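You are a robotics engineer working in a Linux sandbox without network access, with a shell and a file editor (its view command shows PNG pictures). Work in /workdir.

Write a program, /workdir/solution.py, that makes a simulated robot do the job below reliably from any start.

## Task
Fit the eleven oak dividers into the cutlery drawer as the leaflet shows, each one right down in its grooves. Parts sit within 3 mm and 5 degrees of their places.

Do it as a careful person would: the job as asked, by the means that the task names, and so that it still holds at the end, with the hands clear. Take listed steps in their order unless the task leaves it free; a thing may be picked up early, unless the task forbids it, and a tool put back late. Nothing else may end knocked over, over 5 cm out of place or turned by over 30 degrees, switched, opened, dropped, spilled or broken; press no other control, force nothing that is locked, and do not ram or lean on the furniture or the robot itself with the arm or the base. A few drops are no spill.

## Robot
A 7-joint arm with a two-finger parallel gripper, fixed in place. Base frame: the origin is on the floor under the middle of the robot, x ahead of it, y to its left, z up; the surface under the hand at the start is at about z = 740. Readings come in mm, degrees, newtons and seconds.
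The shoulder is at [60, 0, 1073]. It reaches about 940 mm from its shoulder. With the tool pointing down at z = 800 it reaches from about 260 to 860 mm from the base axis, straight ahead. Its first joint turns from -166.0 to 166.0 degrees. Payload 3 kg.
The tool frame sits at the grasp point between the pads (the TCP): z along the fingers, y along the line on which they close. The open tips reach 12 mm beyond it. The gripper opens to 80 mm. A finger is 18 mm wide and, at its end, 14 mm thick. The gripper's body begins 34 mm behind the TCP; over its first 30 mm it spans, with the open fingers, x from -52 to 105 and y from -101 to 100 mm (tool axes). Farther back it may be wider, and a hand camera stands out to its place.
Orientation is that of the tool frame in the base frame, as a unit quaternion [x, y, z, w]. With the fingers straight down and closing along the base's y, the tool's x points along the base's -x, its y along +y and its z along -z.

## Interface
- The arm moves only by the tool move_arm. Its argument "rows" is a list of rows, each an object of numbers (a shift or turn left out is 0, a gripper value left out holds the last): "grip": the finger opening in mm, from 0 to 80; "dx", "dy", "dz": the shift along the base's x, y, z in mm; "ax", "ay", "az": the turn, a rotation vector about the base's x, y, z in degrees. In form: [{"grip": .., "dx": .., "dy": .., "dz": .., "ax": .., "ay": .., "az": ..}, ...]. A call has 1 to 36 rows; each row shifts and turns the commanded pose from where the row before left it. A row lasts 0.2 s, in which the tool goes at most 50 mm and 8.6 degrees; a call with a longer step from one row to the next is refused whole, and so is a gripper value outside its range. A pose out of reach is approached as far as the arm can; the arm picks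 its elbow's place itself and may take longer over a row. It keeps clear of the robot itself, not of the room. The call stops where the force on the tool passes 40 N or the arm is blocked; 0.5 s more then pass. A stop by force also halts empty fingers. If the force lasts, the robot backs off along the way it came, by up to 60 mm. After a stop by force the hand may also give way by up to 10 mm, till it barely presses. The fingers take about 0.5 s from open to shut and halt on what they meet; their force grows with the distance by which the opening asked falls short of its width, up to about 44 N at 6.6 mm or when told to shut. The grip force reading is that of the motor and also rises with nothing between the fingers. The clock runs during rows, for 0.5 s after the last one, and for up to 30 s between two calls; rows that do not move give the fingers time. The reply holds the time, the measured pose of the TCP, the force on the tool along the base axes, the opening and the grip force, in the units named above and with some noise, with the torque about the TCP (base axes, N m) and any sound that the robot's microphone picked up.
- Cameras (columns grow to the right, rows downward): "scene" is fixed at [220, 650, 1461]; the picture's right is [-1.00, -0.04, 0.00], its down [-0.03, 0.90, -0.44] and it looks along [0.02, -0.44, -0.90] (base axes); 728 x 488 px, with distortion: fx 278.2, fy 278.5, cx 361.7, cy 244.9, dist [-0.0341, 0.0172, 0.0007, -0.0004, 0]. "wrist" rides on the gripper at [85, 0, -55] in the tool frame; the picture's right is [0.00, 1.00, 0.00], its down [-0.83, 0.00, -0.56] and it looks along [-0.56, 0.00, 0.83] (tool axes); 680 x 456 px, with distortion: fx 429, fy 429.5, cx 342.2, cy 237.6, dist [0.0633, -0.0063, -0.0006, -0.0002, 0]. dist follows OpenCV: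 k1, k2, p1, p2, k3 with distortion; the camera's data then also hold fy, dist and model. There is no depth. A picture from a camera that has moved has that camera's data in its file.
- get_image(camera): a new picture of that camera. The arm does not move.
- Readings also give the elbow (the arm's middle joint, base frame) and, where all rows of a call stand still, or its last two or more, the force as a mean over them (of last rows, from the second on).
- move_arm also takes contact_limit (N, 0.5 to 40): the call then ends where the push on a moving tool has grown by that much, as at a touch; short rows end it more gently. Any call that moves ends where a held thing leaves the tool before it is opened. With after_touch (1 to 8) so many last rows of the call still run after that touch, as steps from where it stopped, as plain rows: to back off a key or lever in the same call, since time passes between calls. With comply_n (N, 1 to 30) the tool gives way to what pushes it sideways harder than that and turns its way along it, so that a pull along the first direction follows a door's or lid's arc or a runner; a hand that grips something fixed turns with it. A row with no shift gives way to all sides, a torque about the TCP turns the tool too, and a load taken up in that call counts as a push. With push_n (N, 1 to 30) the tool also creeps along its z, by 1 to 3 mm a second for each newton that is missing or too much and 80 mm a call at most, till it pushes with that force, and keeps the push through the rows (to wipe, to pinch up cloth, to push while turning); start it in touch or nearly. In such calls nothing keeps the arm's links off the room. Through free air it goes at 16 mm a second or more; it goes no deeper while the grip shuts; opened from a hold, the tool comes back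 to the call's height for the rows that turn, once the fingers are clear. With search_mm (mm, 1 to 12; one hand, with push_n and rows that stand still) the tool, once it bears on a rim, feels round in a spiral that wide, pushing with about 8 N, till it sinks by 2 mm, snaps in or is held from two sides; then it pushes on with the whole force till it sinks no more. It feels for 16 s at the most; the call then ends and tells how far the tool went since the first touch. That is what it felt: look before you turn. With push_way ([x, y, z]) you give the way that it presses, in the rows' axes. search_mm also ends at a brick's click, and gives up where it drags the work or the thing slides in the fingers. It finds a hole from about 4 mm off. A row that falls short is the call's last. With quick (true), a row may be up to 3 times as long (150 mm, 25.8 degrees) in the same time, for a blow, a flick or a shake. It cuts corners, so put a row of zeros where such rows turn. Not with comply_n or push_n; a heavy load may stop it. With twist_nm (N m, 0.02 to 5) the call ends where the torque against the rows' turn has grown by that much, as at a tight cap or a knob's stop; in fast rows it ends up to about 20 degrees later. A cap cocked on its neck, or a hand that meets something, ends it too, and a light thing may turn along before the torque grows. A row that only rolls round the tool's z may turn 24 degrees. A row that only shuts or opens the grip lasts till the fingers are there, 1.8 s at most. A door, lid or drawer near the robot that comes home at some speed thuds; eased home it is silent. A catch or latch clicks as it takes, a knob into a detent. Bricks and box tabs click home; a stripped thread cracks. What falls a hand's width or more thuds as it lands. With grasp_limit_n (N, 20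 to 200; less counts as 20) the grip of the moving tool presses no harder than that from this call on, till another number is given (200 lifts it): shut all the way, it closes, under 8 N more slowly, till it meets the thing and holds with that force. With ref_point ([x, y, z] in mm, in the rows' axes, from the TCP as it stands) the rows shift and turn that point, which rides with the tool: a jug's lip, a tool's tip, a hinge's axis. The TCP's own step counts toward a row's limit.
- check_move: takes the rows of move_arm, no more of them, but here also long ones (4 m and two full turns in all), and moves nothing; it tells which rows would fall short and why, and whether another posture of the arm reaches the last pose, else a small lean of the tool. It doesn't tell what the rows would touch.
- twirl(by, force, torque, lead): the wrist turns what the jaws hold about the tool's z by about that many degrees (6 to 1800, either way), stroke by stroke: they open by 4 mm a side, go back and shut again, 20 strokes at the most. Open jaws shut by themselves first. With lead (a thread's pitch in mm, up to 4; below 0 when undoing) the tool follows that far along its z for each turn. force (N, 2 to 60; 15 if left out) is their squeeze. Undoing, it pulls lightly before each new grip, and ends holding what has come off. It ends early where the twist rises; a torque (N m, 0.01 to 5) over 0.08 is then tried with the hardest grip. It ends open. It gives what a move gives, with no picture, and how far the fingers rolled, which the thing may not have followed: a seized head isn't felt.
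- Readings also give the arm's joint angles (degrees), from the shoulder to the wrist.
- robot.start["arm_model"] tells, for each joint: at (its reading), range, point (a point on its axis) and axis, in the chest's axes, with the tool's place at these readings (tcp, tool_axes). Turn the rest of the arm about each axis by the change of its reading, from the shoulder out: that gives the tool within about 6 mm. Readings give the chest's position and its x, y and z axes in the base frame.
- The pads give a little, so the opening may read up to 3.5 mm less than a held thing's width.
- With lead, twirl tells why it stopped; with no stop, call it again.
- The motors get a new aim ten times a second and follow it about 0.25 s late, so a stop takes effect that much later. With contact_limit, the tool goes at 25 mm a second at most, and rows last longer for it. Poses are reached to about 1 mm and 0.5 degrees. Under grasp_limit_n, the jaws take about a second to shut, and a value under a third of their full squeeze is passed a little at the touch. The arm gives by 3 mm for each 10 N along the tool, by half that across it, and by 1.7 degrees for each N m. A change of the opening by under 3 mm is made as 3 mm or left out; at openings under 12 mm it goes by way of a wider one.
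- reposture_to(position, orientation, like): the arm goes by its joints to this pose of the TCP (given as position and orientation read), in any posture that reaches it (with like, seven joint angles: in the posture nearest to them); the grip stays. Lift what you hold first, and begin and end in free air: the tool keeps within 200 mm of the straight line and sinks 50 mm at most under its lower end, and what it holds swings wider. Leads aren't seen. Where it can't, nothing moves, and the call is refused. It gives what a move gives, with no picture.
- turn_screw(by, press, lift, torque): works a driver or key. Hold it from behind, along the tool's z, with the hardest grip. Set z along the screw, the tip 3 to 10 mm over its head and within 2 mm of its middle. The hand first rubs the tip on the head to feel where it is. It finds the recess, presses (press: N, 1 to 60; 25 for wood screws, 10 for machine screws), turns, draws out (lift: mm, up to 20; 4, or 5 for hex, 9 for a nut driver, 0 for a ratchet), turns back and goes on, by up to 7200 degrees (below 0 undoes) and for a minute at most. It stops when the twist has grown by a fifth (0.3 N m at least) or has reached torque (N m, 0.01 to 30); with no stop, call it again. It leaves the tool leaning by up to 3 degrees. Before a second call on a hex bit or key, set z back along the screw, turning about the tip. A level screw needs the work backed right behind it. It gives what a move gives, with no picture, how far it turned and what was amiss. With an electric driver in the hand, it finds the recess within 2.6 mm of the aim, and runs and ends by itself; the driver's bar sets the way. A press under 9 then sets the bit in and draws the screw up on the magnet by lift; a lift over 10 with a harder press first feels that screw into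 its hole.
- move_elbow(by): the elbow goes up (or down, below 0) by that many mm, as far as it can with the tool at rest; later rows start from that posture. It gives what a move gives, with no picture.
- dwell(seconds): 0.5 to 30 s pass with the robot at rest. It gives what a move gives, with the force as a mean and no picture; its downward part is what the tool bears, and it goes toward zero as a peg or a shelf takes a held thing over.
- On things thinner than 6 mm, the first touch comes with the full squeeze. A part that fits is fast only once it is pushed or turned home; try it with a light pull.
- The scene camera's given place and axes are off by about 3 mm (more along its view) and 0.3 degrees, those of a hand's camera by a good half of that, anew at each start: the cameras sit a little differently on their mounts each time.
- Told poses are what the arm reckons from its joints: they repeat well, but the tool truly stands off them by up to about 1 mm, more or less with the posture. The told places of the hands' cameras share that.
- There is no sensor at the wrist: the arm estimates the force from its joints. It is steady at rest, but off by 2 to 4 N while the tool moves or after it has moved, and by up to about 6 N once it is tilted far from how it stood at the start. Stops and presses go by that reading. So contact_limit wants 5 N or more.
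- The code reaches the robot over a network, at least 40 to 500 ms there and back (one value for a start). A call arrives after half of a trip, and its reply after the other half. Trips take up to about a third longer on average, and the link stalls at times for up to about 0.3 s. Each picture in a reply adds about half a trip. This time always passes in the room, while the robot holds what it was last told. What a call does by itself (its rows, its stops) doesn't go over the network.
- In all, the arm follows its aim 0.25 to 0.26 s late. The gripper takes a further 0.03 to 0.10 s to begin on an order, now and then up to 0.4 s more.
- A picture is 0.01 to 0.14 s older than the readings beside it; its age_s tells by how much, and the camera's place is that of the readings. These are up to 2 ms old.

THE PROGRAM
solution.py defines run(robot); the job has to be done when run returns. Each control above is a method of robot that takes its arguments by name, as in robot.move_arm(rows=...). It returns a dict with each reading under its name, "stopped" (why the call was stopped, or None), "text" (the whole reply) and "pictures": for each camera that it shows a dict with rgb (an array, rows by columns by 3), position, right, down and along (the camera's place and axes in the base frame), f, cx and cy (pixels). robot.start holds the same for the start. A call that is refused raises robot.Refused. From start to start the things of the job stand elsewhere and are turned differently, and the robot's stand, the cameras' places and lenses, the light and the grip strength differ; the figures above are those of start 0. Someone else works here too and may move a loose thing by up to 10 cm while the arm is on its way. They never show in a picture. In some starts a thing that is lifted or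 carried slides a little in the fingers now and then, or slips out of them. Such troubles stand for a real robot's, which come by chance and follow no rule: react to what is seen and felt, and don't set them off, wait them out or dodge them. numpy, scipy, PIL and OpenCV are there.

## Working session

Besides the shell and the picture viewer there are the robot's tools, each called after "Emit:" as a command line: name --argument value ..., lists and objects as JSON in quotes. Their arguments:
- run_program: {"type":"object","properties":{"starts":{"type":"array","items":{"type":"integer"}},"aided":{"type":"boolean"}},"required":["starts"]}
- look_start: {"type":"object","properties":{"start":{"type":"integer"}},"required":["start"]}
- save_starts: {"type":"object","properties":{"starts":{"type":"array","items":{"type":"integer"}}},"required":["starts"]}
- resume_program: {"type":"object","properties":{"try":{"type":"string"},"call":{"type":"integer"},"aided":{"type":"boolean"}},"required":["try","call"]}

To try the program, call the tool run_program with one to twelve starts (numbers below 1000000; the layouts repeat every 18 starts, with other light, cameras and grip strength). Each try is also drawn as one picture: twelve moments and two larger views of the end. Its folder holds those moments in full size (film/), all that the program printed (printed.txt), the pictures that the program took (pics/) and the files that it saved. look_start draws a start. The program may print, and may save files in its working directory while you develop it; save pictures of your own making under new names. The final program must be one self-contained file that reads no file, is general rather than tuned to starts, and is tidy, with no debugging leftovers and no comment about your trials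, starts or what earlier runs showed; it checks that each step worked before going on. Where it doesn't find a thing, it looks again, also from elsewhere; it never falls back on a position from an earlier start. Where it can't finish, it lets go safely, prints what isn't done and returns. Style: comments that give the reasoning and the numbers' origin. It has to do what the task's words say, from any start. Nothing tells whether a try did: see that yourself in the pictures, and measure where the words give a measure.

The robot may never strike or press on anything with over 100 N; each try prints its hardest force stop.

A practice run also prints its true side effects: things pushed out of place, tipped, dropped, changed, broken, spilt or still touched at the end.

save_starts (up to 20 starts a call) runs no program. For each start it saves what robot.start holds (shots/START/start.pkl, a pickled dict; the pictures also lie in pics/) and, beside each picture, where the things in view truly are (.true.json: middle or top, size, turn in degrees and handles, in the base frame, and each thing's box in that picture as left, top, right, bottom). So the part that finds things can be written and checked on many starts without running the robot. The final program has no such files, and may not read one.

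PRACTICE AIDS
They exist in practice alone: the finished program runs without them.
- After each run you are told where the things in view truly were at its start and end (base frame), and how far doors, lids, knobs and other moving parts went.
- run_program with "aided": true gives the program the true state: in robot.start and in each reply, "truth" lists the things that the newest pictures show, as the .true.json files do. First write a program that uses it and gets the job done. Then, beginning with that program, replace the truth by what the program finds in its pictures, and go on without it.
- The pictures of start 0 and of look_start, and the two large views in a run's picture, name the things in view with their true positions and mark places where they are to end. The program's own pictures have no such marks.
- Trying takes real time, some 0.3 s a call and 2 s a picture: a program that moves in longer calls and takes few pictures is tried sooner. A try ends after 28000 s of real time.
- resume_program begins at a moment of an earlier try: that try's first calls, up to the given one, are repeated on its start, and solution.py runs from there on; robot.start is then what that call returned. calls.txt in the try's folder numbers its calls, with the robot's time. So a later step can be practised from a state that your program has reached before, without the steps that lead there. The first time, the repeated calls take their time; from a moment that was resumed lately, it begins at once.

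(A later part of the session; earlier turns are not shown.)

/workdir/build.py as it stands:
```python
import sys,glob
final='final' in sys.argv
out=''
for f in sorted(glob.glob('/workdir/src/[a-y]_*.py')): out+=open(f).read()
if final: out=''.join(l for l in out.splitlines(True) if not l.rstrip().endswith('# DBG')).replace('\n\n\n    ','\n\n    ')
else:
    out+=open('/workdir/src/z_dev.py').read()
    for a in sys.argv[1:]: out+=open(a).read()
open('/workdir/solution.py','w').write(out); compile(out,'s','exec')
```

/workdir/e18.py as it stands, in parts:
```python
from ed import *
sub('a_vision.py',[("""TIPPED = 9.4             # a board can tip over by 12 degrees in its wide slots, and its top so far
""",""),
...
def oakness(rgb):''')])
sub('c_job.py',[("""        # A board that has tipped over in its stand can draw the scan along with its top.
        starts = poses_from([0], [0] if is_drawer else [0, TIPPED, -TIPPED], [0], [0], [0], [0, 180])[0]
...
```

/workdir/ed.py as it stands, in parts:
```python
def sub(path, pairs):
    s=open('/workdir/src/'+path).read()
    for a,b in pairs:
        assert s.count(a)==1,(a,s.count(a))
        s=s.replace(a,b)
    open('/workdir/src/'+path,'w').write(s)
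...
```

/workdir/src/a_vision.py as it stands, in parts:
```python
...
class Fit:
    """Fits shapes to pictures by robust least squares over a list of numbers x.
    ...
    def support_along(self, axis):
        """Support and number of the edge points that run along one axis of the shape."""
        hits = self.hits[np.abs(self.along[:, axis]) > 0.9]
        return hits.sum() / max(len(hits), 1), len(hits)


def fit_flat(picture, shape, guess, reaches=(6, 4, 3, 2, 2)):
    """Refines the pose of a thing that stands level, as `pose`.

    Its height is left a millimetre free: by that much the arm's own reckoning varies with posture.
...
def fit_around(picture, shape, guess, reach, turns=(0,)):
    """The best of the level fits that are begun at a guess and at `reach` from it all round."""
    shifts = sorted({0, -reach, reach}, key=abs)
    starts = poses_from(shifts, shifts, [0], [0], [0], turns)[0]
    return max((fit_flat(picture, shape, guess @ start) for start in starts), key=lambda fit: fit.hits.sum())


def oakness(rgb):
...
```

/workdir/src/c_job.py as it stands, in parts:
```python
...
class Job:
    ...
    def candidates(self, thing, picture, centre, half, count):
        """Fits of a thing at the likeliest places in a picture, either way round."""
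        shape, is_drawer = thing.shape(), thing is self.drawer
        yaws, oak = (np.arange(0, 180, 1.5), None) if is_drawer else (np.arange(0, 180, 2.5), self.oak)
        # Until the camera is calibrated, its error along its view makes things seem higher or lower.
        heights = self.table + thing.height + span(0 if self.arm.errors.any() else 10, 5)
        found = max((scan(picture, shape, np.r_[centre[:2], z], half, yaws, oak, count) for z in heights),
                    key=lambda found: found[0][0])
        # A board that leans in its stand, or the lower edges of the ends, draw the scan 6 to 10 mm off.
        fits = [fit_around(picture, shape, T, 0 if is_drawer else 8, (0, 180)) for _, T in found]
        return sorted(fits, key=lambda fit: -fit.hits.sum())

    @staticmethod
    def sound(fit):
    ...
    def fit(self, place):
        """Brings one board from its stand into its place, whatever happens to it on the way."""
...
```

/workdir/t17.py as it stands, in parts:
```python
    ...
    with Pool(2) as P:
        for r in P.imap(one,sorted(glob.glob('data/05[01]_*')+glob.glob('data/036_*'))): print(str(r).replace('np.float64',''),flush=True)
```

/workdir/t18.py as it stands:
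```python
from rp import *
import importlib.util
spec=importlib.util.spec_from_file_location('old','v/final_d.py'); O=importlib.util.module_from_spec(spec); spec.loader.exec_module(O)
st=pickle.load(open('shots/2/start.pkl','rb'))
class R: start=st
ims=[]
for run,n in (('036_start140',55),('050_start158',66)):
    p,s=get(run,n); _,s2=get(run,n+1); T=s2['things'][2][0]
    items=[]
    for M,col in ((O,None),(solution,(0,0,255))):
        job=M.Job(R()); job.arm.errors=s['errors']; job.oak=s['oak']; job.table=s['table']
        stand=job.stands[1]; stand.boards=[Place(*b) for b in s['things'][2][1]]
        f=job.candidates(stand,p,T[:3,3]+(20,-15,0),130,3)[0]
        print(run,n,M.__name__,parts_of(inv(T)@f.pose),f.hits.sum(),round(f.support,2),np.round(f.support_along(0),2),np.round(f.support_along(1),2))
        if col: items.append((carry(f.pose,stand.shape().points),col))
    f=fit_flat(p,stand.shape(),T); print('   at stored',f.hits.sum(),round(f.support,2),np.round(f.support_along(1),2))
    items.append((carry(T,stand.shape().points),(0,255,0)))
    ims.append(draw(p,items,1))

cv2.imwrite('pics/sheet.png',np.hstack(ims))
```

View /workdir/pics/sheet.png

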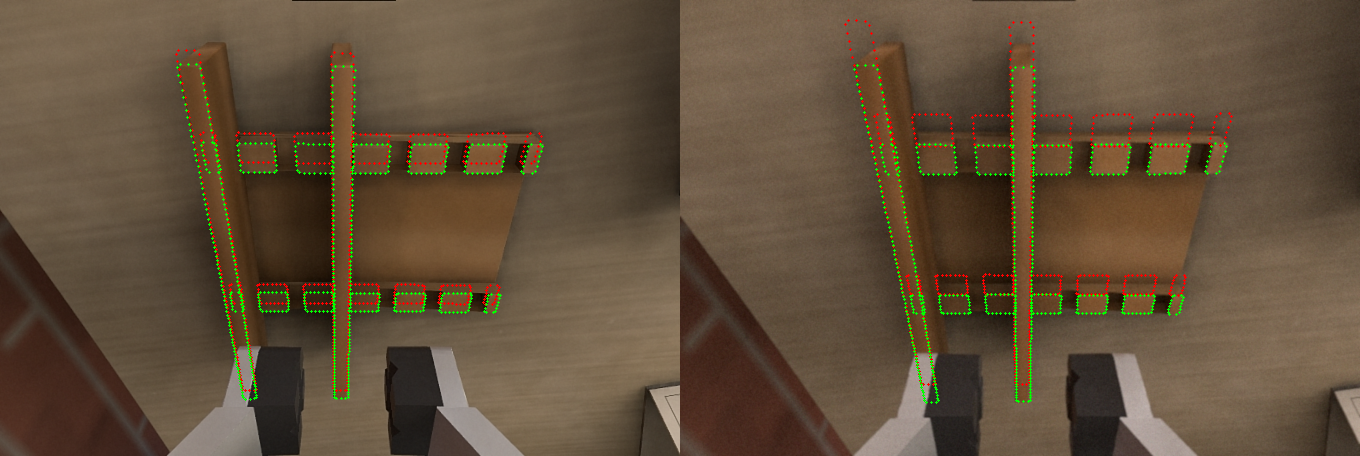

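```bash
cd /workdir; grep -H -E '^ (follow|confirm) stand' data/0{28,33,36,41,48,50,51}_*/log.txt | python -c "
import sys,re
rows=[]
for l in sys.stdin:
    m=re.findall(r'\(([0-9.]+) ([0-9]+)\)',l)
    a,c=float(m[0][0]),float(m[1][0])
    rows.append((min(a,c),a,c,l.split('/')[1],l.split(':')[1][:30],m[0][1],m[1][1]))
rows.sort(); print(len(rows))
import collections
for r in rows:
    if 0.25<r[0]<0.62: print(*r[1:])
"
```

```text
920
1.0 0.33 041_start155  follow stand of crosswise boa 11 3
1.0 0.33 041_start173  follow stand of crosswise boa 11 3
0.49 0.34 048_start173  follow stand of crosswise boa 57 50
0.52 0.35 048_start173  follow stand of crosswise boa 58 52
0.53 0.35 048_start155  follow stand of crosswise boa 59 54
0.44 0.95 036_start140  follow stand of lengthwise bo 398 157
0.79 0.46 051_start174  follow stand of lengthwise bo 587 91
0.83 0.5 050_start161  follow stand of lengthwise bo 12 4
0.82 0.52 051_start174  follow stand of lengthwise bo 662 102
0.55 0.93 050_start154  follow stand of lengthwise bo 400 157
0.55 0.96 036_start136  follow stand of lengthwise bo 400 157
0.57 0.8 050_start158  follow stand of lengthwise bo 399 157
0.59 0.59 051_start174  follow stand of lengthwise bo 320 81
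0.59 0.86 051_start176  follow stand of lengthwise bo 402 157
0.59 0.95 051_start172  follow stand of lengthwise bo 402 157
0.59 0.96 050_start159  follow stand of lengthwise bo 400 157
0.61 0.97 028_start111  follow stand of crosswise boa 415 144
0.73 0.61 051_start174  confirm stand of lengthwise b 740 152grep: data/033_*/log.txt: No such file or directory
```

```bash
cd /workdir; cat > e19.py <<'E'
from ed import *
sub('a_vision.py',[('''    """The best of the level fits that are begun at a guess and at `reach` from it all round."""
''','''    """The best of the level fits that are begun at a guess and at `reach` from it all round.

    The few edges across the shape count as much as the many along it.
    """
'''),
("""    return max((fit_flat(picture, shape, guess @ start) for start in starts), key=lambda fit: fit.hits.sum())
""","""    return max((fit_flat(picture, shape, guess @ start) for start in starts),
               key=lambda fit: np.prod([np.prod(fit.support_along(axis)) + 1 for axis in (0, 1)]))
""")])
E
python e19.py && python build.py && python t16.py 2>&1 | sed 's/np.float64//g' | grep -v '^  ' | cut -c1-170; python t18.py | grep solution; time python t17.py | grep -v '\[\])' | sed -E 's/\([0-9]+, [12], [56], \[-?0.0, -?[0-9]+.0, -?0.0\], \(0.9[0-9]*\), True\)//' | grep -v '\[\])'
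```

```text
[-0.54 -0.66  0.45  0.04  0.05 -0.03 -0.02 -0.  ] 0.20270014 739.1828079187517
216 [195.67 684.83 795.49   0.     0.    39.05] 0.6680851063829787 ((0.6211180124223602), 322) ((0.7702702702702703), 148)
218 [196.36 684.71 794.93   0.     0.    39.12] 0.6916299559471366 ((0.6518987341772152), 316) ((0.782608695652174), 138)
227 [195.93 684.67 795.28   0.     0.    39.13] 0.632016632016632 ((0.5625), 336) ((0.7931034482758621), 145)
242 [196.17 684.84 795.22   0.     0.    39.15] 0.68 ((0.6181818181818182), 330) ((0.8206896551724138), 145)
036_start140 55 solution [ 0.  0. -0.  0.  0. -0.] 326 0.59 [  0.44 398.  ] [  0.95 157.  ]
050_start158 66 solution [-15.95  -0.77  -2.71   0.     0.    -0.06] 347 0.61 [  0.67 412.  ] [  0.46 157.  ]
('050_start158', 12, [, (66, 2, 2, [-16.0, -0.8, -0.1], (0.61), True)])
real	7m13.915s
user	12m52.134s
sys	0m6.855s
```

```bash
cd /workdir; cat > e20.py <<'E'
from ed import *
sub('a_vision.py',[('''    """The best of the level fits that are begun at a guess and at `reach` from it all round.

    The few edges across the shape count as much as the many along it.
    """
''','''    """The best of the level fits that are begun at a guess and at `reach` from it all round."""
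'''),
("""    return max((fit_flat(picture, shape, guess @ start) for start in starts),
               key=lambda fit: np.prod([np.prod(fit.support_along(axis)) + 1 for axis in (0, 1)]))
""","""    return max((fit_flat(picture, shape, guess @ start) for start in starts), key=Fit.merit)
"""),
("""        return hits.sum() / max(len(hits), 1), len(hits)
""",'''        return hits.sum() / max(len(hits), 1), len(hits)

    def merit(self):
        """Ranks fits so that the few edges across a shape count as much as the many along it."""
        return np.prod([share * count + 1 for share, count in map(self.support_along, (0, 1))])
''')])
sub('c_job.py',[("""        return sorted(fits, key=lambda fit: -fit.hits.sum())

    @staticmethod""","""        return sorted(fits, key=Fit.merit, reverse=True)

    @staticmethod""")])
E
python e20.py && python build.py && python t16.py 2>&1 | sed 's/np.float64//g' | grep -v '^  ' | cut -c1-170; python t18.py | grep solution; cat brief.sh; time python t14.py solution.py '05[12]_*' '[(0,0,0)]' > pics/new_cal.txt;  python t14.py v/final_d.py '05[12]_*' '[(0,0,0)]' > pics/old_cal.txt; diff <(sed 's/ cpu.*//' pics/old_cal.txt) <(sed 's/ cpu.*//' pics/new_cal.txt); wc -l pics/new_cal.txt
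```

```text
[-0.54 -0.66  0.45  0.04  0.05 -0.03 -0.02 -0.  ] 0.20270014 739.1828079187517
216 [195.67 684.83 795.49   0.     0.    39.05] 0.6680851063829787 ((0.6211180124223602), 322) ((0.7702702702702703), 148)
218 [196.36 684.71 794.93   0.     0.    39.12] 0.6916299559471366 ((0.6518987341772152), 316) ((0.782608695652174), 138)
227 [195.93 684.67 795.28   0.     0.    39.13] 0.632016632016632 ((0.5625), 336) ((0.7931034482758621), 145)
242 [196.17 684.84 795.22   0.     0.    39.15] 0.68 ((0.6181818181818182), 330) ((0.8206896551724138), 145)
036_start140 55 solution [ 0.  0. -0.  0.  0. -0.] 326 0.59 [  0.44 398.  ] [  0.95 157.  ]
050_start158 66 solution [-0.1   0.04  0.13  0.    0.   -0.03] 344 0.62 [  0.56 399.  ] [  0.78 157.  ]
#!/bin/bash
# one line per board
for d in /workdir/data/$1*; do echo "## $(basename $d)"; awk '/PIC/{n=$2} /^==/{printf "\n%s %s:", n, substr($2,1,5)} /DROP/{printf " drop"} /SLIPPED/{printf " SLIP@%s", n} /^ seek/{printf " seek"} /^ plan/{printf " plan%d%s", $2, ($3=="True"?"F":($NF=="90.00)"?"S":"L"))} /RETRY/{printf " RETRY@%s", n} /^ press/{printf " p%.1f", $3} /SHORT/{printf " short@%s", n} /UNWIND/{printf " unw"} /DRAW/{printf " DRAW"} /LEANS/{printf " LEAN"} /^ room/{printf " room%s", $2} /^ find/{printf " FIND"} /stopped/&&!/changed|held thing/{printf " STOP@%s", n} /^ final/{if($(NF-1)>2||$NF<0.6) printf " DOUBT"} END{print ""}' $d/log.txt | paste -sd'|' ; done
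24 pics/new_cal.txt
real	1m53.199s
user	3m20.854s
sys	0m3.429s
```

```bash
cd /workdir; grep -n "merit\|fit_around" src/*.py; python build.py && python -c "import solution" && grep -c "DBG" solution.py; ls runs | tail -3
```

```text
src/a_vision.py:380:    def merit(self):
src/a_vision.py:398:def fit_around(picture, shape, guess, reach, turns=(0,)):
src/a_vision.py:402:    return max((fit_flat(picture, shape, guess @ start) for start in starts), key=Fit.merit)
src/c_job.py:141:        fits = [fit_around(picture, shape, T, 0 if is_drawer else 8, (0, 180)) for _, T in found]
src/c_job.py:142:        return sorted(fits, key=Fit.merit, reverse=True)
src/c_job.py:193:        fit = fit_around(picture, shape, guess, 3)
43
052_start187
052_start188
052_start189
```

Emit:
run_program --starts '[182,190,192,193,194,195,196,197,198,199,200,201]'

```text
start 182: the program ran to its end; ended at 848 s after 433 calls; force stops 0; side effects: none; picture: runs/053_start182/film.png
truly, at the start (base frame, mm): drawer carcass middle [420.0, 364.0, 792.0], turned -43.0 degrees; end liner middle [180.0, 708.0, 771.0], turned 41.0 degrees; end liner middle [245.0, 634.0, 771.0], turned 41.0 degrees; grooved divider middle [202.0, 683.0, 771.0], turned 41.0 degrees; three-slot divider middle [158.0, 733.0, 771.0], turned 41.0 degrees; three-slot divider middle [223.0, 659.0, 771.0], turned 41.0 degrees; two-slot divider middle [716.0, 216.0, 771.0], turned 45.0 degrees; two-slot divider middle [763.0, 169.0, 771.0], turned 45.0 degrees; two-slot divider middle [809.0, 122.0, 771.0], turned 45.0 degrees; plain divider middle [740.0, 192.0, 771.0], turned 45.0 degrees; plain divider middle [786.0, 145.0, 771.0], turned 45.0 degrees; plain divider middle [832.0, 98.0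, 771.0], turned 45.0 degrees
truly, at the end (base frame, mm): drawer carcass middle [418.0, 365.0, 792.0], turned -43.0 degrees; end liner middle [579.0, 212.0, 777.0], turned 47.0 degrees; end liner middle [284.0, 493.0, 777.0], turned -133.0 degrees; grooved divider middle [456.0, 330.0, 777.0], turned 47.0 degrees; three-slot divider middle [538.0, 252.0, 777.0], turned -133.0 degrees; three-slot divider middle [497.0, 290.0, 777.0], turned 47.0 degrees; two-slot divider middle [518.0, 271.0, 777.0], turned 136.0 degrees; two-slot divider middle [479.0, 230.0, 777.0], turned 136.0 degrees; two-slot divider middle [556.0, 312.0, 777.0], turned 136.0 degrees; plain divider middle [370.0, 411.0, 777.0], turned 137.0 degrees; plain divider middle [332.0, 370.0, 777.0], turned 137.0 degrees; plain divider middle [409.0, 452.0, 777.0], turned 137.0 degrees

start 190: the program ran to its end; ended at 802 s after 391 calls; force stops 0; side effects: none; picture: runs/053_start190/film.png
truly, at the start (base frame, mm): drawer carcass middle [466.0, 474.0, 792.0], turned 142.0 degrees; end liner middle [231.0, 798.0, 771.0], turned 41.0 degrees; end liner middle [295.0, 723.0, 771.0], turned 41.0 degrees; grooved divider middle [252.0, 773.0, 771.0], turned 41.0 degrees; three-slot divider middle [210.0, 823.0, 771.0], turned 41.0 degrees; three-slot divider middle [274.0, 748.0, 771.0], turned 41.0 degrees; two-slot divider middle [632.0, 199.0, 771.0], turned 38.0 degrees; two-slot divider middle [672.0, 147.0, 771.0], turned 38.0 degrees; two-slot divider middle [713.0, 94.0, 771.0], turned 38.0 degrees; plain divider middle [652.0, 173.0, 771.0], turned 38.0 degrees; plain divider middle [692.0, 121.0, 771.0], turned 38.0 degrees; plain divider middle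 [733.0, 68.0, 771.0], turned 38.0 degrees; slotted stand middle [682.0, 134.0, 749.0], turned -52.0 degrees
truly, at the end (base frame, mm): drawer carcass middle [467.0, 474.0, 792.0], turned 142.0 degrees; end liner middle [292.0, 611.0, 777.0], turned -128.0 degrees; end liner middle [613.0, 359.0, 777.0], turned 52.0 degrees; grooved divider middle [426.0, 506.0, 777.0], turned 52.0 degrees; three-slot divider middle [337.0, 576.0, 777.0], turned 52.0 degrees; three-slot divider middle [381.0, 541.0, 777.0], turned 52.0 degrees; two-slot divider middle [359.0, 558.0, 777.0], turned 142.0 degrees; two-slot divider middle [393.0, 602.0, 777.0], turned 142.0 degrees; two-slot divider middle [325.0, 514.0, 777.0], turned 142.0 degrees; plain divider middle [520.0, 432.0, 777.0], turned 142.0 degrees; plain divider middle [554.0, 476.0, 777.0], turned 142.0 degrees; plain divider middle [485.0, 388.0, 777.0], turned 142.0 degrees

start 192: the program ran to its end; ended at 701 s after 372 calls; force stops 0; side effects: none; picture: runs/053_start192/film.png
truly, at the start (base frame, mm): drawer carcass middle [475.0, 416.0, 792.0], turned -47.0 degrees; end liner middle [184.0, 738.0, 771.0], turned 44.0 degrees; end liner middle [252.0, 667.0, 771.0], turned 44.0 degrees; grooved divider middle [206.0, 714.0, 771.0], turned 44.0 degrees; three-slot divider middle [161.0, 762.0, 771.0], turned 44.0 degrees; three-slot divider middle [229.0, 690.0, 771.0], turned 44.0 degrees; two-slot divider middle [646.0, 107.0, 771.0], turned 61.0 degrees; two-slot divider middle [704.0, 75.0, 771.0], turned 61.0 degrees; two-slot divider middle [762.0, 43.0, 771.0], turned 61.0 degrees; plain divider middle [675.0, 91.0, 771.0], turned 61.0 degrees; plain divider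 middle [733.0, 59.0, 771.0], turned 61.0 degrees; plain divider middle [791.0, 27.0, 771.0], turned 61.0 degrees; slotted stand middle [718.0, 67.0, 749.0], turned -29.0 degrees
truly, at the end (base frame, mm): drawer carcass middle [473.0, 416.0, 792.0], turned -47.0 degrees; end liner middle [624.0, 253.0, 777.0], turned 43.0 degrees; end liner middle [348.0, 552.0, 777.0], turned -137.0 degrees; grooved divider middle [509.0, 378.0, 777.0], turned 43.0 degrees; three-slot divider middle [585.0, 295.0, 777.0], turned 43.0 degrees; three-slot divider middle [547.0, 337.0, 777.0], turned 43.0 degrees; two-slot divider middle [566.0, 316.0, 777.0], turned 133.0 degrees; two-slot divider middle [525.0, 278.0, 777.0], turned 133.0 degrees; two-slot divider middle [607.0, 354.0, 777.0], turned 133.0 degrees; plain divider middle [428.0, 466.0, 777.0], turned 133.0 degrees; plain divider middle [387.0, 428.0, 777.0], turned 133.0 degrees; plain divider middle [469.0, 503.0, 777.0], turned 133.0 degrees

start 193: the program ran to its end; ended at 867 s after 444 calls; force stops 0; side effects: none; picture: runs/053_start193/film.png
truly, at the start (base frame, mm): drawer carcass middle [414.0, 472.0, 792.0], turned -45.0 degrees; end liner middle [81.0, 769.0, 771.0], turned 30.0 degrees; end liner middle [130.0, 683.0, 771.0], turned 30.0 degrees; grooved divider middle [97.0, 740.0, 771.0], turned 30.0 degrees; three-slot divider middle [64.0, 797.0, 771.0], turned 30.0 degrees; three-slot divider middle [114.0, 711.0, 771.0], turned 30.0 degrees; two-slot divider middle [656.0, 264.0, 771.0], turned 24.0 degrees; two-slot divider middle [683.0, 203.0, 771.0], turned 24.0 degrees; two-slot divider middle [710.0, 143.0, 771.0], turned 24.0 degrees; plain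 divider middle [670.0, 234.0, 771.0], turned 24.0 degrees; plain divider middle [697.0, 173.0, 771.0], turned 24.0 degrees; plain divider middle [724.0, 113.0, 771.0], turned 24.0 degrees
truly, at the end (base frame, mm): drawer carcass middle [414.0, 473.0, 792.0], turned -45.0 degrees; end liner middle [570.0, 315.0, 777.0], turned 45.0 degrees; end liner middle [283.0, 604.0, 777.0], turned -135.0 degrees; grooved divider middle [450.0, 435.0, 777.0], turned 45.0 degrees; three-slot divider middle [530.0, 355.0, 777.0], turned 45.0 degrees; three-slot divider middle [490.0, 395.0, 777.0], turned 45.0 degrees; two-slot divider middle [510.0, 375.0, 777.0], turned 135.0 degrees; two-slot divider middle [470.0, 336.0, 777.0], turned 135.0 degrees; two-slot divider middle [550.0, 414.0, 777.0], turned 135.0 degrees; plain divider middle [366.0, 520.0, 777.0], turned 135.0 degrees; plain divider middle [327.0, 480.0, 777.0], turned 135.0 degrees; plain divider middle [406.0, 558.0, 777.0], turned 135.0 degrees

start 194: the program ran to its end; ended at 786 s after 394 calls; force stops 0; side effects: none; picture: runs/053_start194/film.png
truly, at the start (base frame, mm): drawer carcass middle [392.0, 319.0, 792.0], turned 140.0 degrees; end liner middle [82.0, 629.0, 771.0], turned 15.0 degrees; end liner middle [106.0, 533.0, 771.0], turned 15.0 degrees; grooved divider middle [90.0, 597.0, 771.0], turned 15.0 degrees; three-slot divider middle [73.0, 661.0, 771.0], turned 15.0 degrees; three-slot divider middle [98.0, 565.0, 771.0], turned 15.0 degrees; two-slot divider middle [728.0, 213.0, 771.0], turned 35.0 degrees; two-slot divider middle [767.0, 160.0, 771.0], turned 35.0 degrees; two-slot divider middle [805.0, 106.0, 771.0], turned 35.0 degrees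; plain divider middle [747.0, 186.0, 771.0], turned 35.0 degrees; plain divider middle [786.0, 133.0, 771.0], turned 35.0 degrees; plain divider middle [824.0, 79.0, 771.0], turned 35.0 degrees; slotted stand middle [90.0, 597.0, 749.0], turned -75.0 degrees
truly, at the end (base frame, mm): drawer carcass middle [393.0, 318.0, 792.0], turned 140.0 degrees; end liner middle [224.0, 461.0, 777.0], turned -130.0 degrees; end liner middle [535.0, 198.0, 777.0], turned 50.0 degrees; grooved divider middle [354.0, 351.0, 777.0], turned 50.0 degrees; three-slot divider middle [268.0, 424.0, 777.0], turned 50.0 degrees; three-slot divider middle [310.0, 388.0, 777.0], turned 50.0 degrees; two-slot divider middle [289.0, 406.0, 777.0], turned 140.0 degrees; two-slot divider middle [325.0, 449.0, 777.0], turned 140.0 degrees; two-slot divider middle [252.0, 363.0, 777.0], turned 140.0 degrees; plain divider middle [444.0, 274.0, 777.0], turned 140.0 degrees; plain divider middle [481.0, 317.0, 777.0], turned 140.0 degrees; plain divider middle [409.0, 232.0, 777.0], turned 140.0 degrees

start 195: the program ran to its end; ended at 738 s after 400 calls; force stops 0; side effects: none; picture: runs/053_start195/film.png
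truly, at the start (base frame, mm): drawer carcass middle [419.0, 353.0, 792.0], turned 131.0 degrees; end liner middle [159.0, 651.0, 771.0], turned 30.0 degrees; end liner middle [209.0, 566.0, 771.0], turned 30.0 degrees; grooved divider middle [176.0, 623.0, 771.0], turned 30.0 degrees; three-slot divider middle [142.0, 680.0, 771.0], turned 30.0 degrees; three-slot divider middle [192.0, 594.0, 771.0], turned 30.0 degrees; two-slot divider middle [701.0, 193.0, 771.0], turned 75.0 degrees; two-slot divider middle [765.0, 176.0, 771.0], turned 75.0 degrees; two-slot divider middle [829.0, 159.0, 771.0], turned 75.0 degrees; plain divider middle [733.0, 185.0, 771.0], turned 75.0 degrees; plain divider middle [797.0, 168.0, 771.0], turned 75.0 degrees; plain divider middle [861.0, 150.0, 771.0], turned 75.0 degrees
truly, at the end (base frame, mm): drawer carcass middle [421.0, 352.0, 792.0], turned 131.0 degrees; end liner middle [274.0, 519.0, 777.0], turned -139.0 degrees; end liner middle [543.0, 212.0, 777.0], turned 41.0 degrees; grooved divider middle [386.0, 391.0, 777.0], turned 41.0 degrees; three-slot divider middle [312.0, 476.0, 777.0], turned 41.0 degrees; three-slot divider middle [349.0, 434.0, 777.0], turned 41.0 degrees; two-slot divider middle [330.0, 455.0, 777.0], turned 131.0 degrees; two-slot divider middle [372.0, 492.0, 777.0], turned 131.0 degrees; two-slot divider middle [288.0, 418.0, 777.0], turned 131.0 degrees; plain divider middle [465.0, 301.0, 777.0], turned 131.0 degrees; plain divider middle [507.0, 338.0, 777.0], turned 131.0 degrees; plain divider middle [423.0, 265.0, 777.0], turned 131.0 degrees; slotted stand middle [176.0, 623.0, 749.0], turned -60.0 degrees; leaflet middle [618.0, 566.0, 873.0], turned -47.0 degrees

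start 196: the program ran to its end; ended at 736 s after 379 calls; force stops 0; side effects: none; picture: runs/053_start196/film.png
truly, at the start (base frame, mm): drawer carcass middle [469.0, 498.0, 792.0], turned -42.0 degrees; end liner middle [186.0, 782.0, 771.0], turned 53.0 degrees; end liner middle [264.0, 722.0, 771.0], turned 53.0 degrees; grooved divider middle [212.0, 762.0, 771.0], turned 53.0 degrees; three-slot divider middle [160.0, 802.0, 771.0], turned 53.0 degrees; three-slot divider middle [238.0, 742.0, 771.0], turned 53.0 degrees; two-slot divider middle [792.0, 341.0, 771.0], turned 12.0 degrees; two-slot divider middle [806.0, 277.0, 771.0], turned 12.0 degrees; two-slot divider middle [820.0, 212.0, 771.0], turned 12.0 degrees; plain divider middle [799.0, 309.0, 771.0], turned 12.0 degrees; plain divider middle [813.0, 245.0, 771.0], turned 12.0 degrees; plain divider middle [828.0, 180.0, 771.0], turned 12.0 degrees
truly, at the end (base frame, mm): drawer carcass middle [468.0, 499.0, 792.0], turned -42.0 degrees; end liner middle [633.0, 350.0, 777.0], turned 48.0 degrees; end liner middle [331.0, 624.0, 777.0], turned -132.0 degrees; grooved divider middle [507.0, 464.0, 777.0], turned 48.0 degrees; three-slot divider middle [591.0, 389.0, 777.0], turned 48.0 degrees; three-slot divider middle [549.0, 426.0, 777.0], turned 48.0 degrees; two-slot divider middle [570.0, 407.0, 777.0], turned 138.0 degrees; two-slot divider middle [533.0, 366.0, 777.0], turned 138.0 degrees; two-slot divider middle [607.0, 449.0, 777.0], turned 138.0 degrees; plain divider middle [419.0, 544.0, 777.0], turned 138.0 degrees; plain divider middle [382.0, 502.0, 777.0], turned 138.0 degrees; plain divider middle [457.0, 585.0, 777.0], turned 138.0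 degrees

start 197: the program ran to its end; ended at 963 s after 448 calls; force stops 0; side effects: none; picture: runs/053_start197/film.png
truly, at the start (base frame, mm): drawer carcass middle [397.0, 482.0, 792.0], turned -37.0 degrees; end liner middle [78.0, 761.0, 771.0], turned 50.0 degrees; end liner middle [154.0, 697.0, 771.0], turned 50.0 degrees; grooved divider middle [103.0, 739.0, 771.0], turned 50.0 degrees; three-slot divider middle [53.0, 782.0, 771.0], turned 50.0 degrees; three-slot divider middle [129.0, 718.0, 771.0], turned 50.0 degrees; two-slot divider middle [623.0, 235.0, 771.0], turned 10.0 degrees; two-slot divider middle [635.0, 170.0, 771.0], turned 10.0 degrees; two-slot divider middle [646.0, 105.0, 771.0], turned 10.0 degrees; plain divider middle [629.0, 202.0, 771.0], turned 10.0 degrees; plain divider middle [640.0, 137.0, 771.0], turned 10.0 degrees; plain divider middle [652.0, 72.0, 771.0], turned 10.0 degrees
truly, at the end (base frame, mm): drawer carcass middle [396.0, 483.0, 792.0], turned -37.0 degrees; end liner middle [574.0, 349.0, 777.0], turned 53.0 degrees; end liner middle [248.0, 594.0, 777.0], turned 53.0 degrees; grooved divider middle [438.0, 452.0, 777.0], turned 53.0 degrees; three-slot divider middle [528.0, 384.0, 777.0], turned 53.0 degrees; three-slot divider middle [483.0, 417.0, 777.0], turned 53.0 degrees; two-slot divider middle [505.0, 400.0, 777.0], turned 143.0 degrees; two-slot divider middle [472.0, 355.0, 777.0], turned 143.0 degrees; two-slot divider middle [539.0, 445.0, 777.0], turned 143.0 degrees; plain divider middle [343.0, 522.0, 777.0], turned 143.0 degrees; plain divider middle [309.0, 478.0, 777.0], turned 143.0 degrees; plain divider middle [377.0, 567.0, 777.0], turned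 143.0 degrees; slotted stand middle [638.0, 154.0, 749.0], turned -80.0 degrees

start 198: the program ran to its end; ended at 948 s after 444 calls; force stops 0; side effects: none; picture: runs/053_start198/film.png
truly, at the start (base frame, mm): drawer carcass middle [451.0, 436.0, 792.0], turned -43.0 degrees; end liner middle [167.0, 725.0, 771.0], turned 46.0 degrees; end liner middle [238.0, 656.0, 771.0], turned 46.0 degrees; grooved divider middle [190.0, 702.0, 771.0], turned 46.0 degrees; three-slot divider middle [143.0, 748.0, 771.0], turned 46.0 degrees; three-slot divider middle [214.0, 679.0, 771.0], turned 46.0 degrees; two-slot divider middle [611.0, 137.0, 771.0], turned 63.0 degrees; two-slot divider middle [669.0, 107.0, 771.0], turned 63.0 degrees; two-slot divider middle [728.0, 76.0, 771.0], turned 63.0 degrees; plain divider middle [640.0, 122.0, 771.0], turned 63.0 degrees; plain divider middle [698.0, 91.0, 771.0], turned 63.0 degrees; plain divider middle [757.0, 61.0, 771.0], turned 63.0 degrees
truly, at the end (base frame, mm): drawer carcass middle [450.0, 437.0, 792.0], turned -43.0 degrees; end liner middle [613.0, 286.0, 777.0], turned 47.0 degrees; end liner middle [314.0, 563.0, 777.0], turned -133.0 degrees; grooved divider middle [489.0, 402.0, 777.0], turned 47.0 degrees; three-slot divider middle [571.0, 325.0, 777.0], turned 47.0 degrees; three-slot divider middle [530.0, 363.0, 777.0], turned 47.0 degrees; two-slot divider middle [551.0, 344.0, 777.0], turned 137.0 degrees; two-slot divider middle [513.0, 303.0, 777.0], turned 137.0 degrees; two-slot divider middle [589.0, 385.0, 777.0], turned 137.0 degrees; plain divider middle [401.0, 482.0, 777.0], turned 137.0 degrees; plain divider middle [364.0, 441.0, 777.0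], turned 137.0 degrees; plain divider middle [439.0, 523.0, 777.0], turned 137.0 degrees

start 199: the program ran to its end; ended at 1287 s after 566 calls; force stops 0; side effects: none; picture: runs/053_start199/film.png
truly, at the start (base frame, mm): drawer carcass middle [519.0, 319.0, 792.0], turned -44.0 degrees; end liner middle [255.0, 663.0, 771.0], turned 41.0 degrees; end liner middle [319.0, 588.0, 771.0], turned 41.0 degrees; grooved divider middle [276.0, 638.0, 771.0], turned 41.0 degrees; three-slot divider middle [233.0, 688.0, 771.0], turned 41.0 degrees; three-slot divider middle [298.0, 613.0, 771.0], turned 41.0 degrees; two-slot divider middle [765.0, 74.0, 771.0], turned 14.0 degrees; two-slot divider middle [781.0, 10.0, 771.0], turned 14.0 degrees; two-slot divider middle [797.0, -54.0, 771.0], turned 14.0 degrees; plain divider middle [773.0, 42.0, 771.0], turned 14.0 degrees; plain divider middle [789.0, -22.0, 771.0], turned 14.0 degrees; plain divider middle [805.0, -86.0, 771.0], turned 14.0 degrees
truly, at the end (base frame, mm): drawer carcass middle [519.0, 320.0, 792.0], turned -44.0 degrees; end liner middle [680.0, 167.0, 777.0], turned 46.0 degrees; end liner middle [384.0, 448.0, 777.0], turned -134.0 degrees; grooved divider middle [557.0, 284.0, 777.0], turned -134.0 degrees; three-slot divider middle [638.0, 207.0, 777.0], turned 46.0 degrees; three-slot divider middle [598.0, 246.0, 777.0], turned 46.0 degrees; two-slot divider middle [618.0, 226.0, 777.0], turned 136.0 degrees; two-slot divider middle [579.0, 185.0, 777.0], turned 136.0 degrees; two-slot divider middle [657.0, 266.0, 777.0], turned 136.0 degrees; plain divider middle [471.0, 366.0, 777.0], turned 136.0 degrees; plain divider middle [432.0,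 325.0, 777.0], turned 136.0 degrees; plain divider middle [509.0, 406.0, 777.0], turned 136.0 degrees

start 200: the program ran to its end; ended at 1440 s after 577 calls; force stops 0; side effects: none; picture: runs/053_start200/film.png
truly, at the start (base frame, mm): drawer carcass middle [420.0, 364.0, 792.0], turned -43.0 degrees; end liner middle [180.0, 708.0, 771.0], turned 41.0 degrees; end liner middle [245.0, 634.0, 771.0], turned 41.0 degrees; grooved divider middle [202.0, 683.0, 771.0], turned 41.0 degrees; three-slot divider middle [158.0, 733.0, 771.0], turned 41.0 degrees; three-slot divider middle [223.0, 659.0, 771.0], turned 41.0 degrees; two-slot divider middle [716.0, 216.0, 771.0], turned 45.0 degrees; two-slot divider middle [763.0, 169.0, 771.0], turned 45.0 degrees; two-slot divider middle [809.0, 122.0, 771.0], turned 45.0 degrees; plain divider middle [740.0, 192.0, 771.0], turned 45.0 degrees; plain divider middle [786.0, 145.0, 771.0], turned 45.0 degrees; plain divider middle [832.0, 98.0, 771.0], turned 45.0 degrees
truly, at the end (base frame, mm): drawer carcass middle [419.0, 365.0, 792.0], turned -43.0 degrees; end liner middle [581.0, 213.0, 777.0], turned 47.0 degrees; end liner middle [284.0, 491.0, 777.0], turned -133.0 degrees; grooved divider middle [458.0, 329.0, 777.0], turned -133.0 degrees; three-slot divider middle [539.0, 252.0, 777.0], turned 47.0 degrees; three-slot divider middle [499.0, 290.0, 777.0], turned 47.0 degrees; two-slot divider middle [519.0, 271.0, 777.0], turned 137.0 degrees; two-slot divider middle [481.0, 230.0, 777.0], turned 137.0 degrees; two-slot divider middle [558.0, 312.0, 777.0], turned 137.0 degrees; plain divider middle [371.0, 410.0, 777.0], turned 137.0 degrees; plain divider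 middle [332.0, 369.0, 777.0], turned 137.0 degrees; plain divider middle [409.0, 451.0, 777.0], turned 137.0 degrees

start 201: the program ran to its end; ended at 751 s after 393 calls; force stops 0; side effects: none; picture: runs/053_start201/film.png
truly, at the start (base frame, mm): drawer carcass middle [474.0, 261.0, 792.0], turned -38.0 degrees; end liner middle [218.0, 598.0, 771.0], turned 64.0 degrees; end liner middle [307.0, 555.0, 771.0], turned 64.0 degrees; grooved divider middle [247.0, 583.0, 771.0], turned 64.0 degrees; three-slot divider middle [188.0, 612.0, 771.0], turned 64.0 degrees; three-slot divider middle [277.0, 569.0, 771.0], turned 64.0 degrees; two-slot divider middle [792.0, 143.0, 771.0], turned 30.0 degrees; two-slot divider middle [825.0, 85.0, 771.0], turned 30.0 degrees; two-slot divider middle [858.0, 28.0, 771.0], turned 30.0 degrees; plain divider middle [808.0, 114.0, 771.0], turned 30.0 degrees; plain divider middle [841.0, 57.0, 771.0], turned 30.0 degrees; plain divider middle [875.0, 0.0, 771.0], turned 30.0 degrees
truly, at the end (base frame, mm): drawer carcass middle [473.0, 262.0, 792.0], turned -38.0 degrees; end liner middle [648.0, 124.0, 777.0], turned 52.0 degrees; end liner middle [328.0, 376.0, 777.0], turned -128.0 degrees; grooved divider middle [514.0, 229.0, 777.0], turned 52.0 degrees; three-slot divider middle [603.0, 160.0, 777.0], turned 52.0 degrees; three-slot divider middle [559.0, 195.0, 777.0], turned 52.0 degrees; two-slot divider middle [581.0, 177.0, 777.0], turned 142.0 degrees; two-slot divider middle [547.0, 133.0, 777.0], turned 142.0 degrees; two-slot divider middle [616.0, 221.0, 777.0], turned 142.0 degrees; plain divider middle [421.0, 303.0, 777.0], turned 142.0 degrees; plain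 divider middle [386.0, 259.0, 777.0], turned 142.0 degrees; plain divider middle [456.0, 346.0, 777.0], turned 142.0 degrees
```

```bash
cd /workdir; cp -r runs/053_* data/; ./brief.sh 053 | cut -c1-620; cat runs/053_*/printed.txt; F=$(ls runs/053_start197/pics/*_wrist.png | tail -4); python - $F <<'E'
import sys,cv2,numpy as np
ims=[cv2.imread(f) for f in sys.argv[1:]]
cv2.imwrite('/workdir/pics/sheet.png',cv2.resize(np.vstack([np.hstack(ims[:2]),np.hstack(ims[2:])]),None,fx=1.3,fy=1.3,interpolation=cv2.INTER_CUBIC))
E
```

```text
## 053_start182
 FIND FIND FIND|10 end: room17 p-1.9|15 end: p-0.8|20 groov: p-0.1|25 three: p0.3|30 three: SLIP@31 seek plan10F p0.1|40 two-s: p-0.4|45 two-s: p-0.1|50 two-s: p-0.7|55 plain: SLIP@56 seek plan10F p-1.0|66 plain: p-0.7|71 plain: RETRY@75 p-0.8 unw
## 053_start190
 FIND FIND FIND|10 end: p0.7|14 end: p0.6|19 groov: p1.7|24 three: p1.8|29 three: p1.7|34 two-s: room38 p1.2|40 two-s: short@43 RETRY@43 short@43 p1.4|47 two-s: p1.5|52 plain: p1.1|57 plain: p1.6|62 plain: p1.3
## 053_start192
 FIND FIND FIND|10 end: p-1.4|14 end: p-0.8|19 groov: p0.4|24 three: p0.2|29 three: p0.0|34 two-s: p-0.1|39 two-s: p-0.0|44 two-s: p-0.5|49 plain: p-0.6|54 plain: p-0.5|59 plain: p-0.1
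## 053_start193
 FIND FIND FIND|10 end: RETRY@14 p-1.1|17 end: p-1.1|22 groov: p0.4|27 three: p0.7|32 three: p0.7|37 two-s: p-0.2|42 two-s: p-0.1|47 two-s: RETRY@51 p-0.2|55 plain: p-0.3|60 plain: p0.1|65 plain: SLIP@66 unw seek plan50S unw seek plan10F p-0.1
## 053_start194
 FIND FIND FIND|9 end: p-0.2|13 end: p-0.2|18 groov: p1.3|23 three: p1.9|28 three: p2.3|33 two-s: room17 p1.1|39 two-s: p0.8|44 two-s: p1.1|49 plain: p0.6|54 plain: p1.1|59 plain: p1.1 unw DOUBT DOUBT DOUBT p1.2 p1.1 p1.0
## 053_start195
 FIND FIND FIND|10 end: p-0.7|14 end: p-0.0|19 groov: p0.5|24 three: p0.9|29 three: p1.3|34 two-s: room22 p0.3|40 two-s: p0.6|45 two-s: p0.3|50 plain: p0.4|55 plain: p0.2|60 plain: seek plan10F p0.2
## 053_start196
 FIND FIND FIND|10 end: room34 p-1.5|15 end: p-0.1|20 groov: p0.5|25 three: p0.5|30 three: p0.7|35 two-s: p-0.2|40 two-s: p0.2|45 two-s: p-0.3|50 plain: p-0.4|55 plain: p0.1|60 plain: p-0.2
## 053_start197
 FIND FIND FIND|10 end: room6 SLIP@12 seek plan50S unw seek plan12F p-0.7|26 end: p-0.6|31 groov: p0.6|36 three: p0.8|41 three: p0.8|46 two-s: p0.1|51 two-s: p0.3|56 two-s: p0.2|61 plain: p0.1|66 plain: RETRY@70 p0.1|78 plain: p-0.1
## 053_start198
 FIND FIND FIND|10 end: room24 p-0.9|15 end: p-0.3|20 groov: p0.9|25 three: p0.9|30 three: p0.8|35 two-s: p0.1|40 two-s: p0.5|45 two-s: SLIP@46 unw seek plan10F p0.2|56 plain: SLIP@57 seek plan50S unw seek plan10F p0.2|72 plain: p0.3|77 plain: p0.3
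## 053_start199
 FIND FIND FIND|10 end: p-1.8|14 end: SLIP@15 seek plan50S unw seek plan12F p-1.3|28 groov: SLIP@29 seek plan12F p-0.1|38 three: SLIP@39 seek plan10F p-0.0|49 three: SLIP@50 unw seek seek seek DRAW short@63 short@63 short@63 unw seek DRAW seek plan50S unw seek plan50S unw seek plan10F p-0.5|83 two-s: p-0.9|88 two-s: p-0.6|93 two-s: p-1.1|98 plain: p-0.8|103 plain: p-0.5|108 plain: p-0.8
## 053_start200
 FIND FIND FIND|10 end: room17 p-1.4|15 end: p-0.9|20 groov: SLIP@21 seek seek seek DRAW seek seek unw seek seek unw seek DRAW short@55 seek seek seek seek unw seek plan50S unw seek plan50S SLIP@79 seek plan50S unw seek plan12F p0.1|91 three: p0.4|96 three: p0.5|101 two-s: p-0.3|106 two-s: p0.0|111 two-s: p-0.1|116 plain: p-0.4|121 plain: p-0.1|126 plain: p-0.1
## 053_start201
 FIND FIND FIND|10 end: room31 p-1.4|15 end: p-0.5|20 groov: p0.5|25 three: p0.5|30 three: p0.8|35 two-s: p-0.1|40 two-s: p0.1|45 two-s: p0.1|50 plain: p-0.6|55 plain: RETRY@59 p-0.2|63 plain: p-0.5
```

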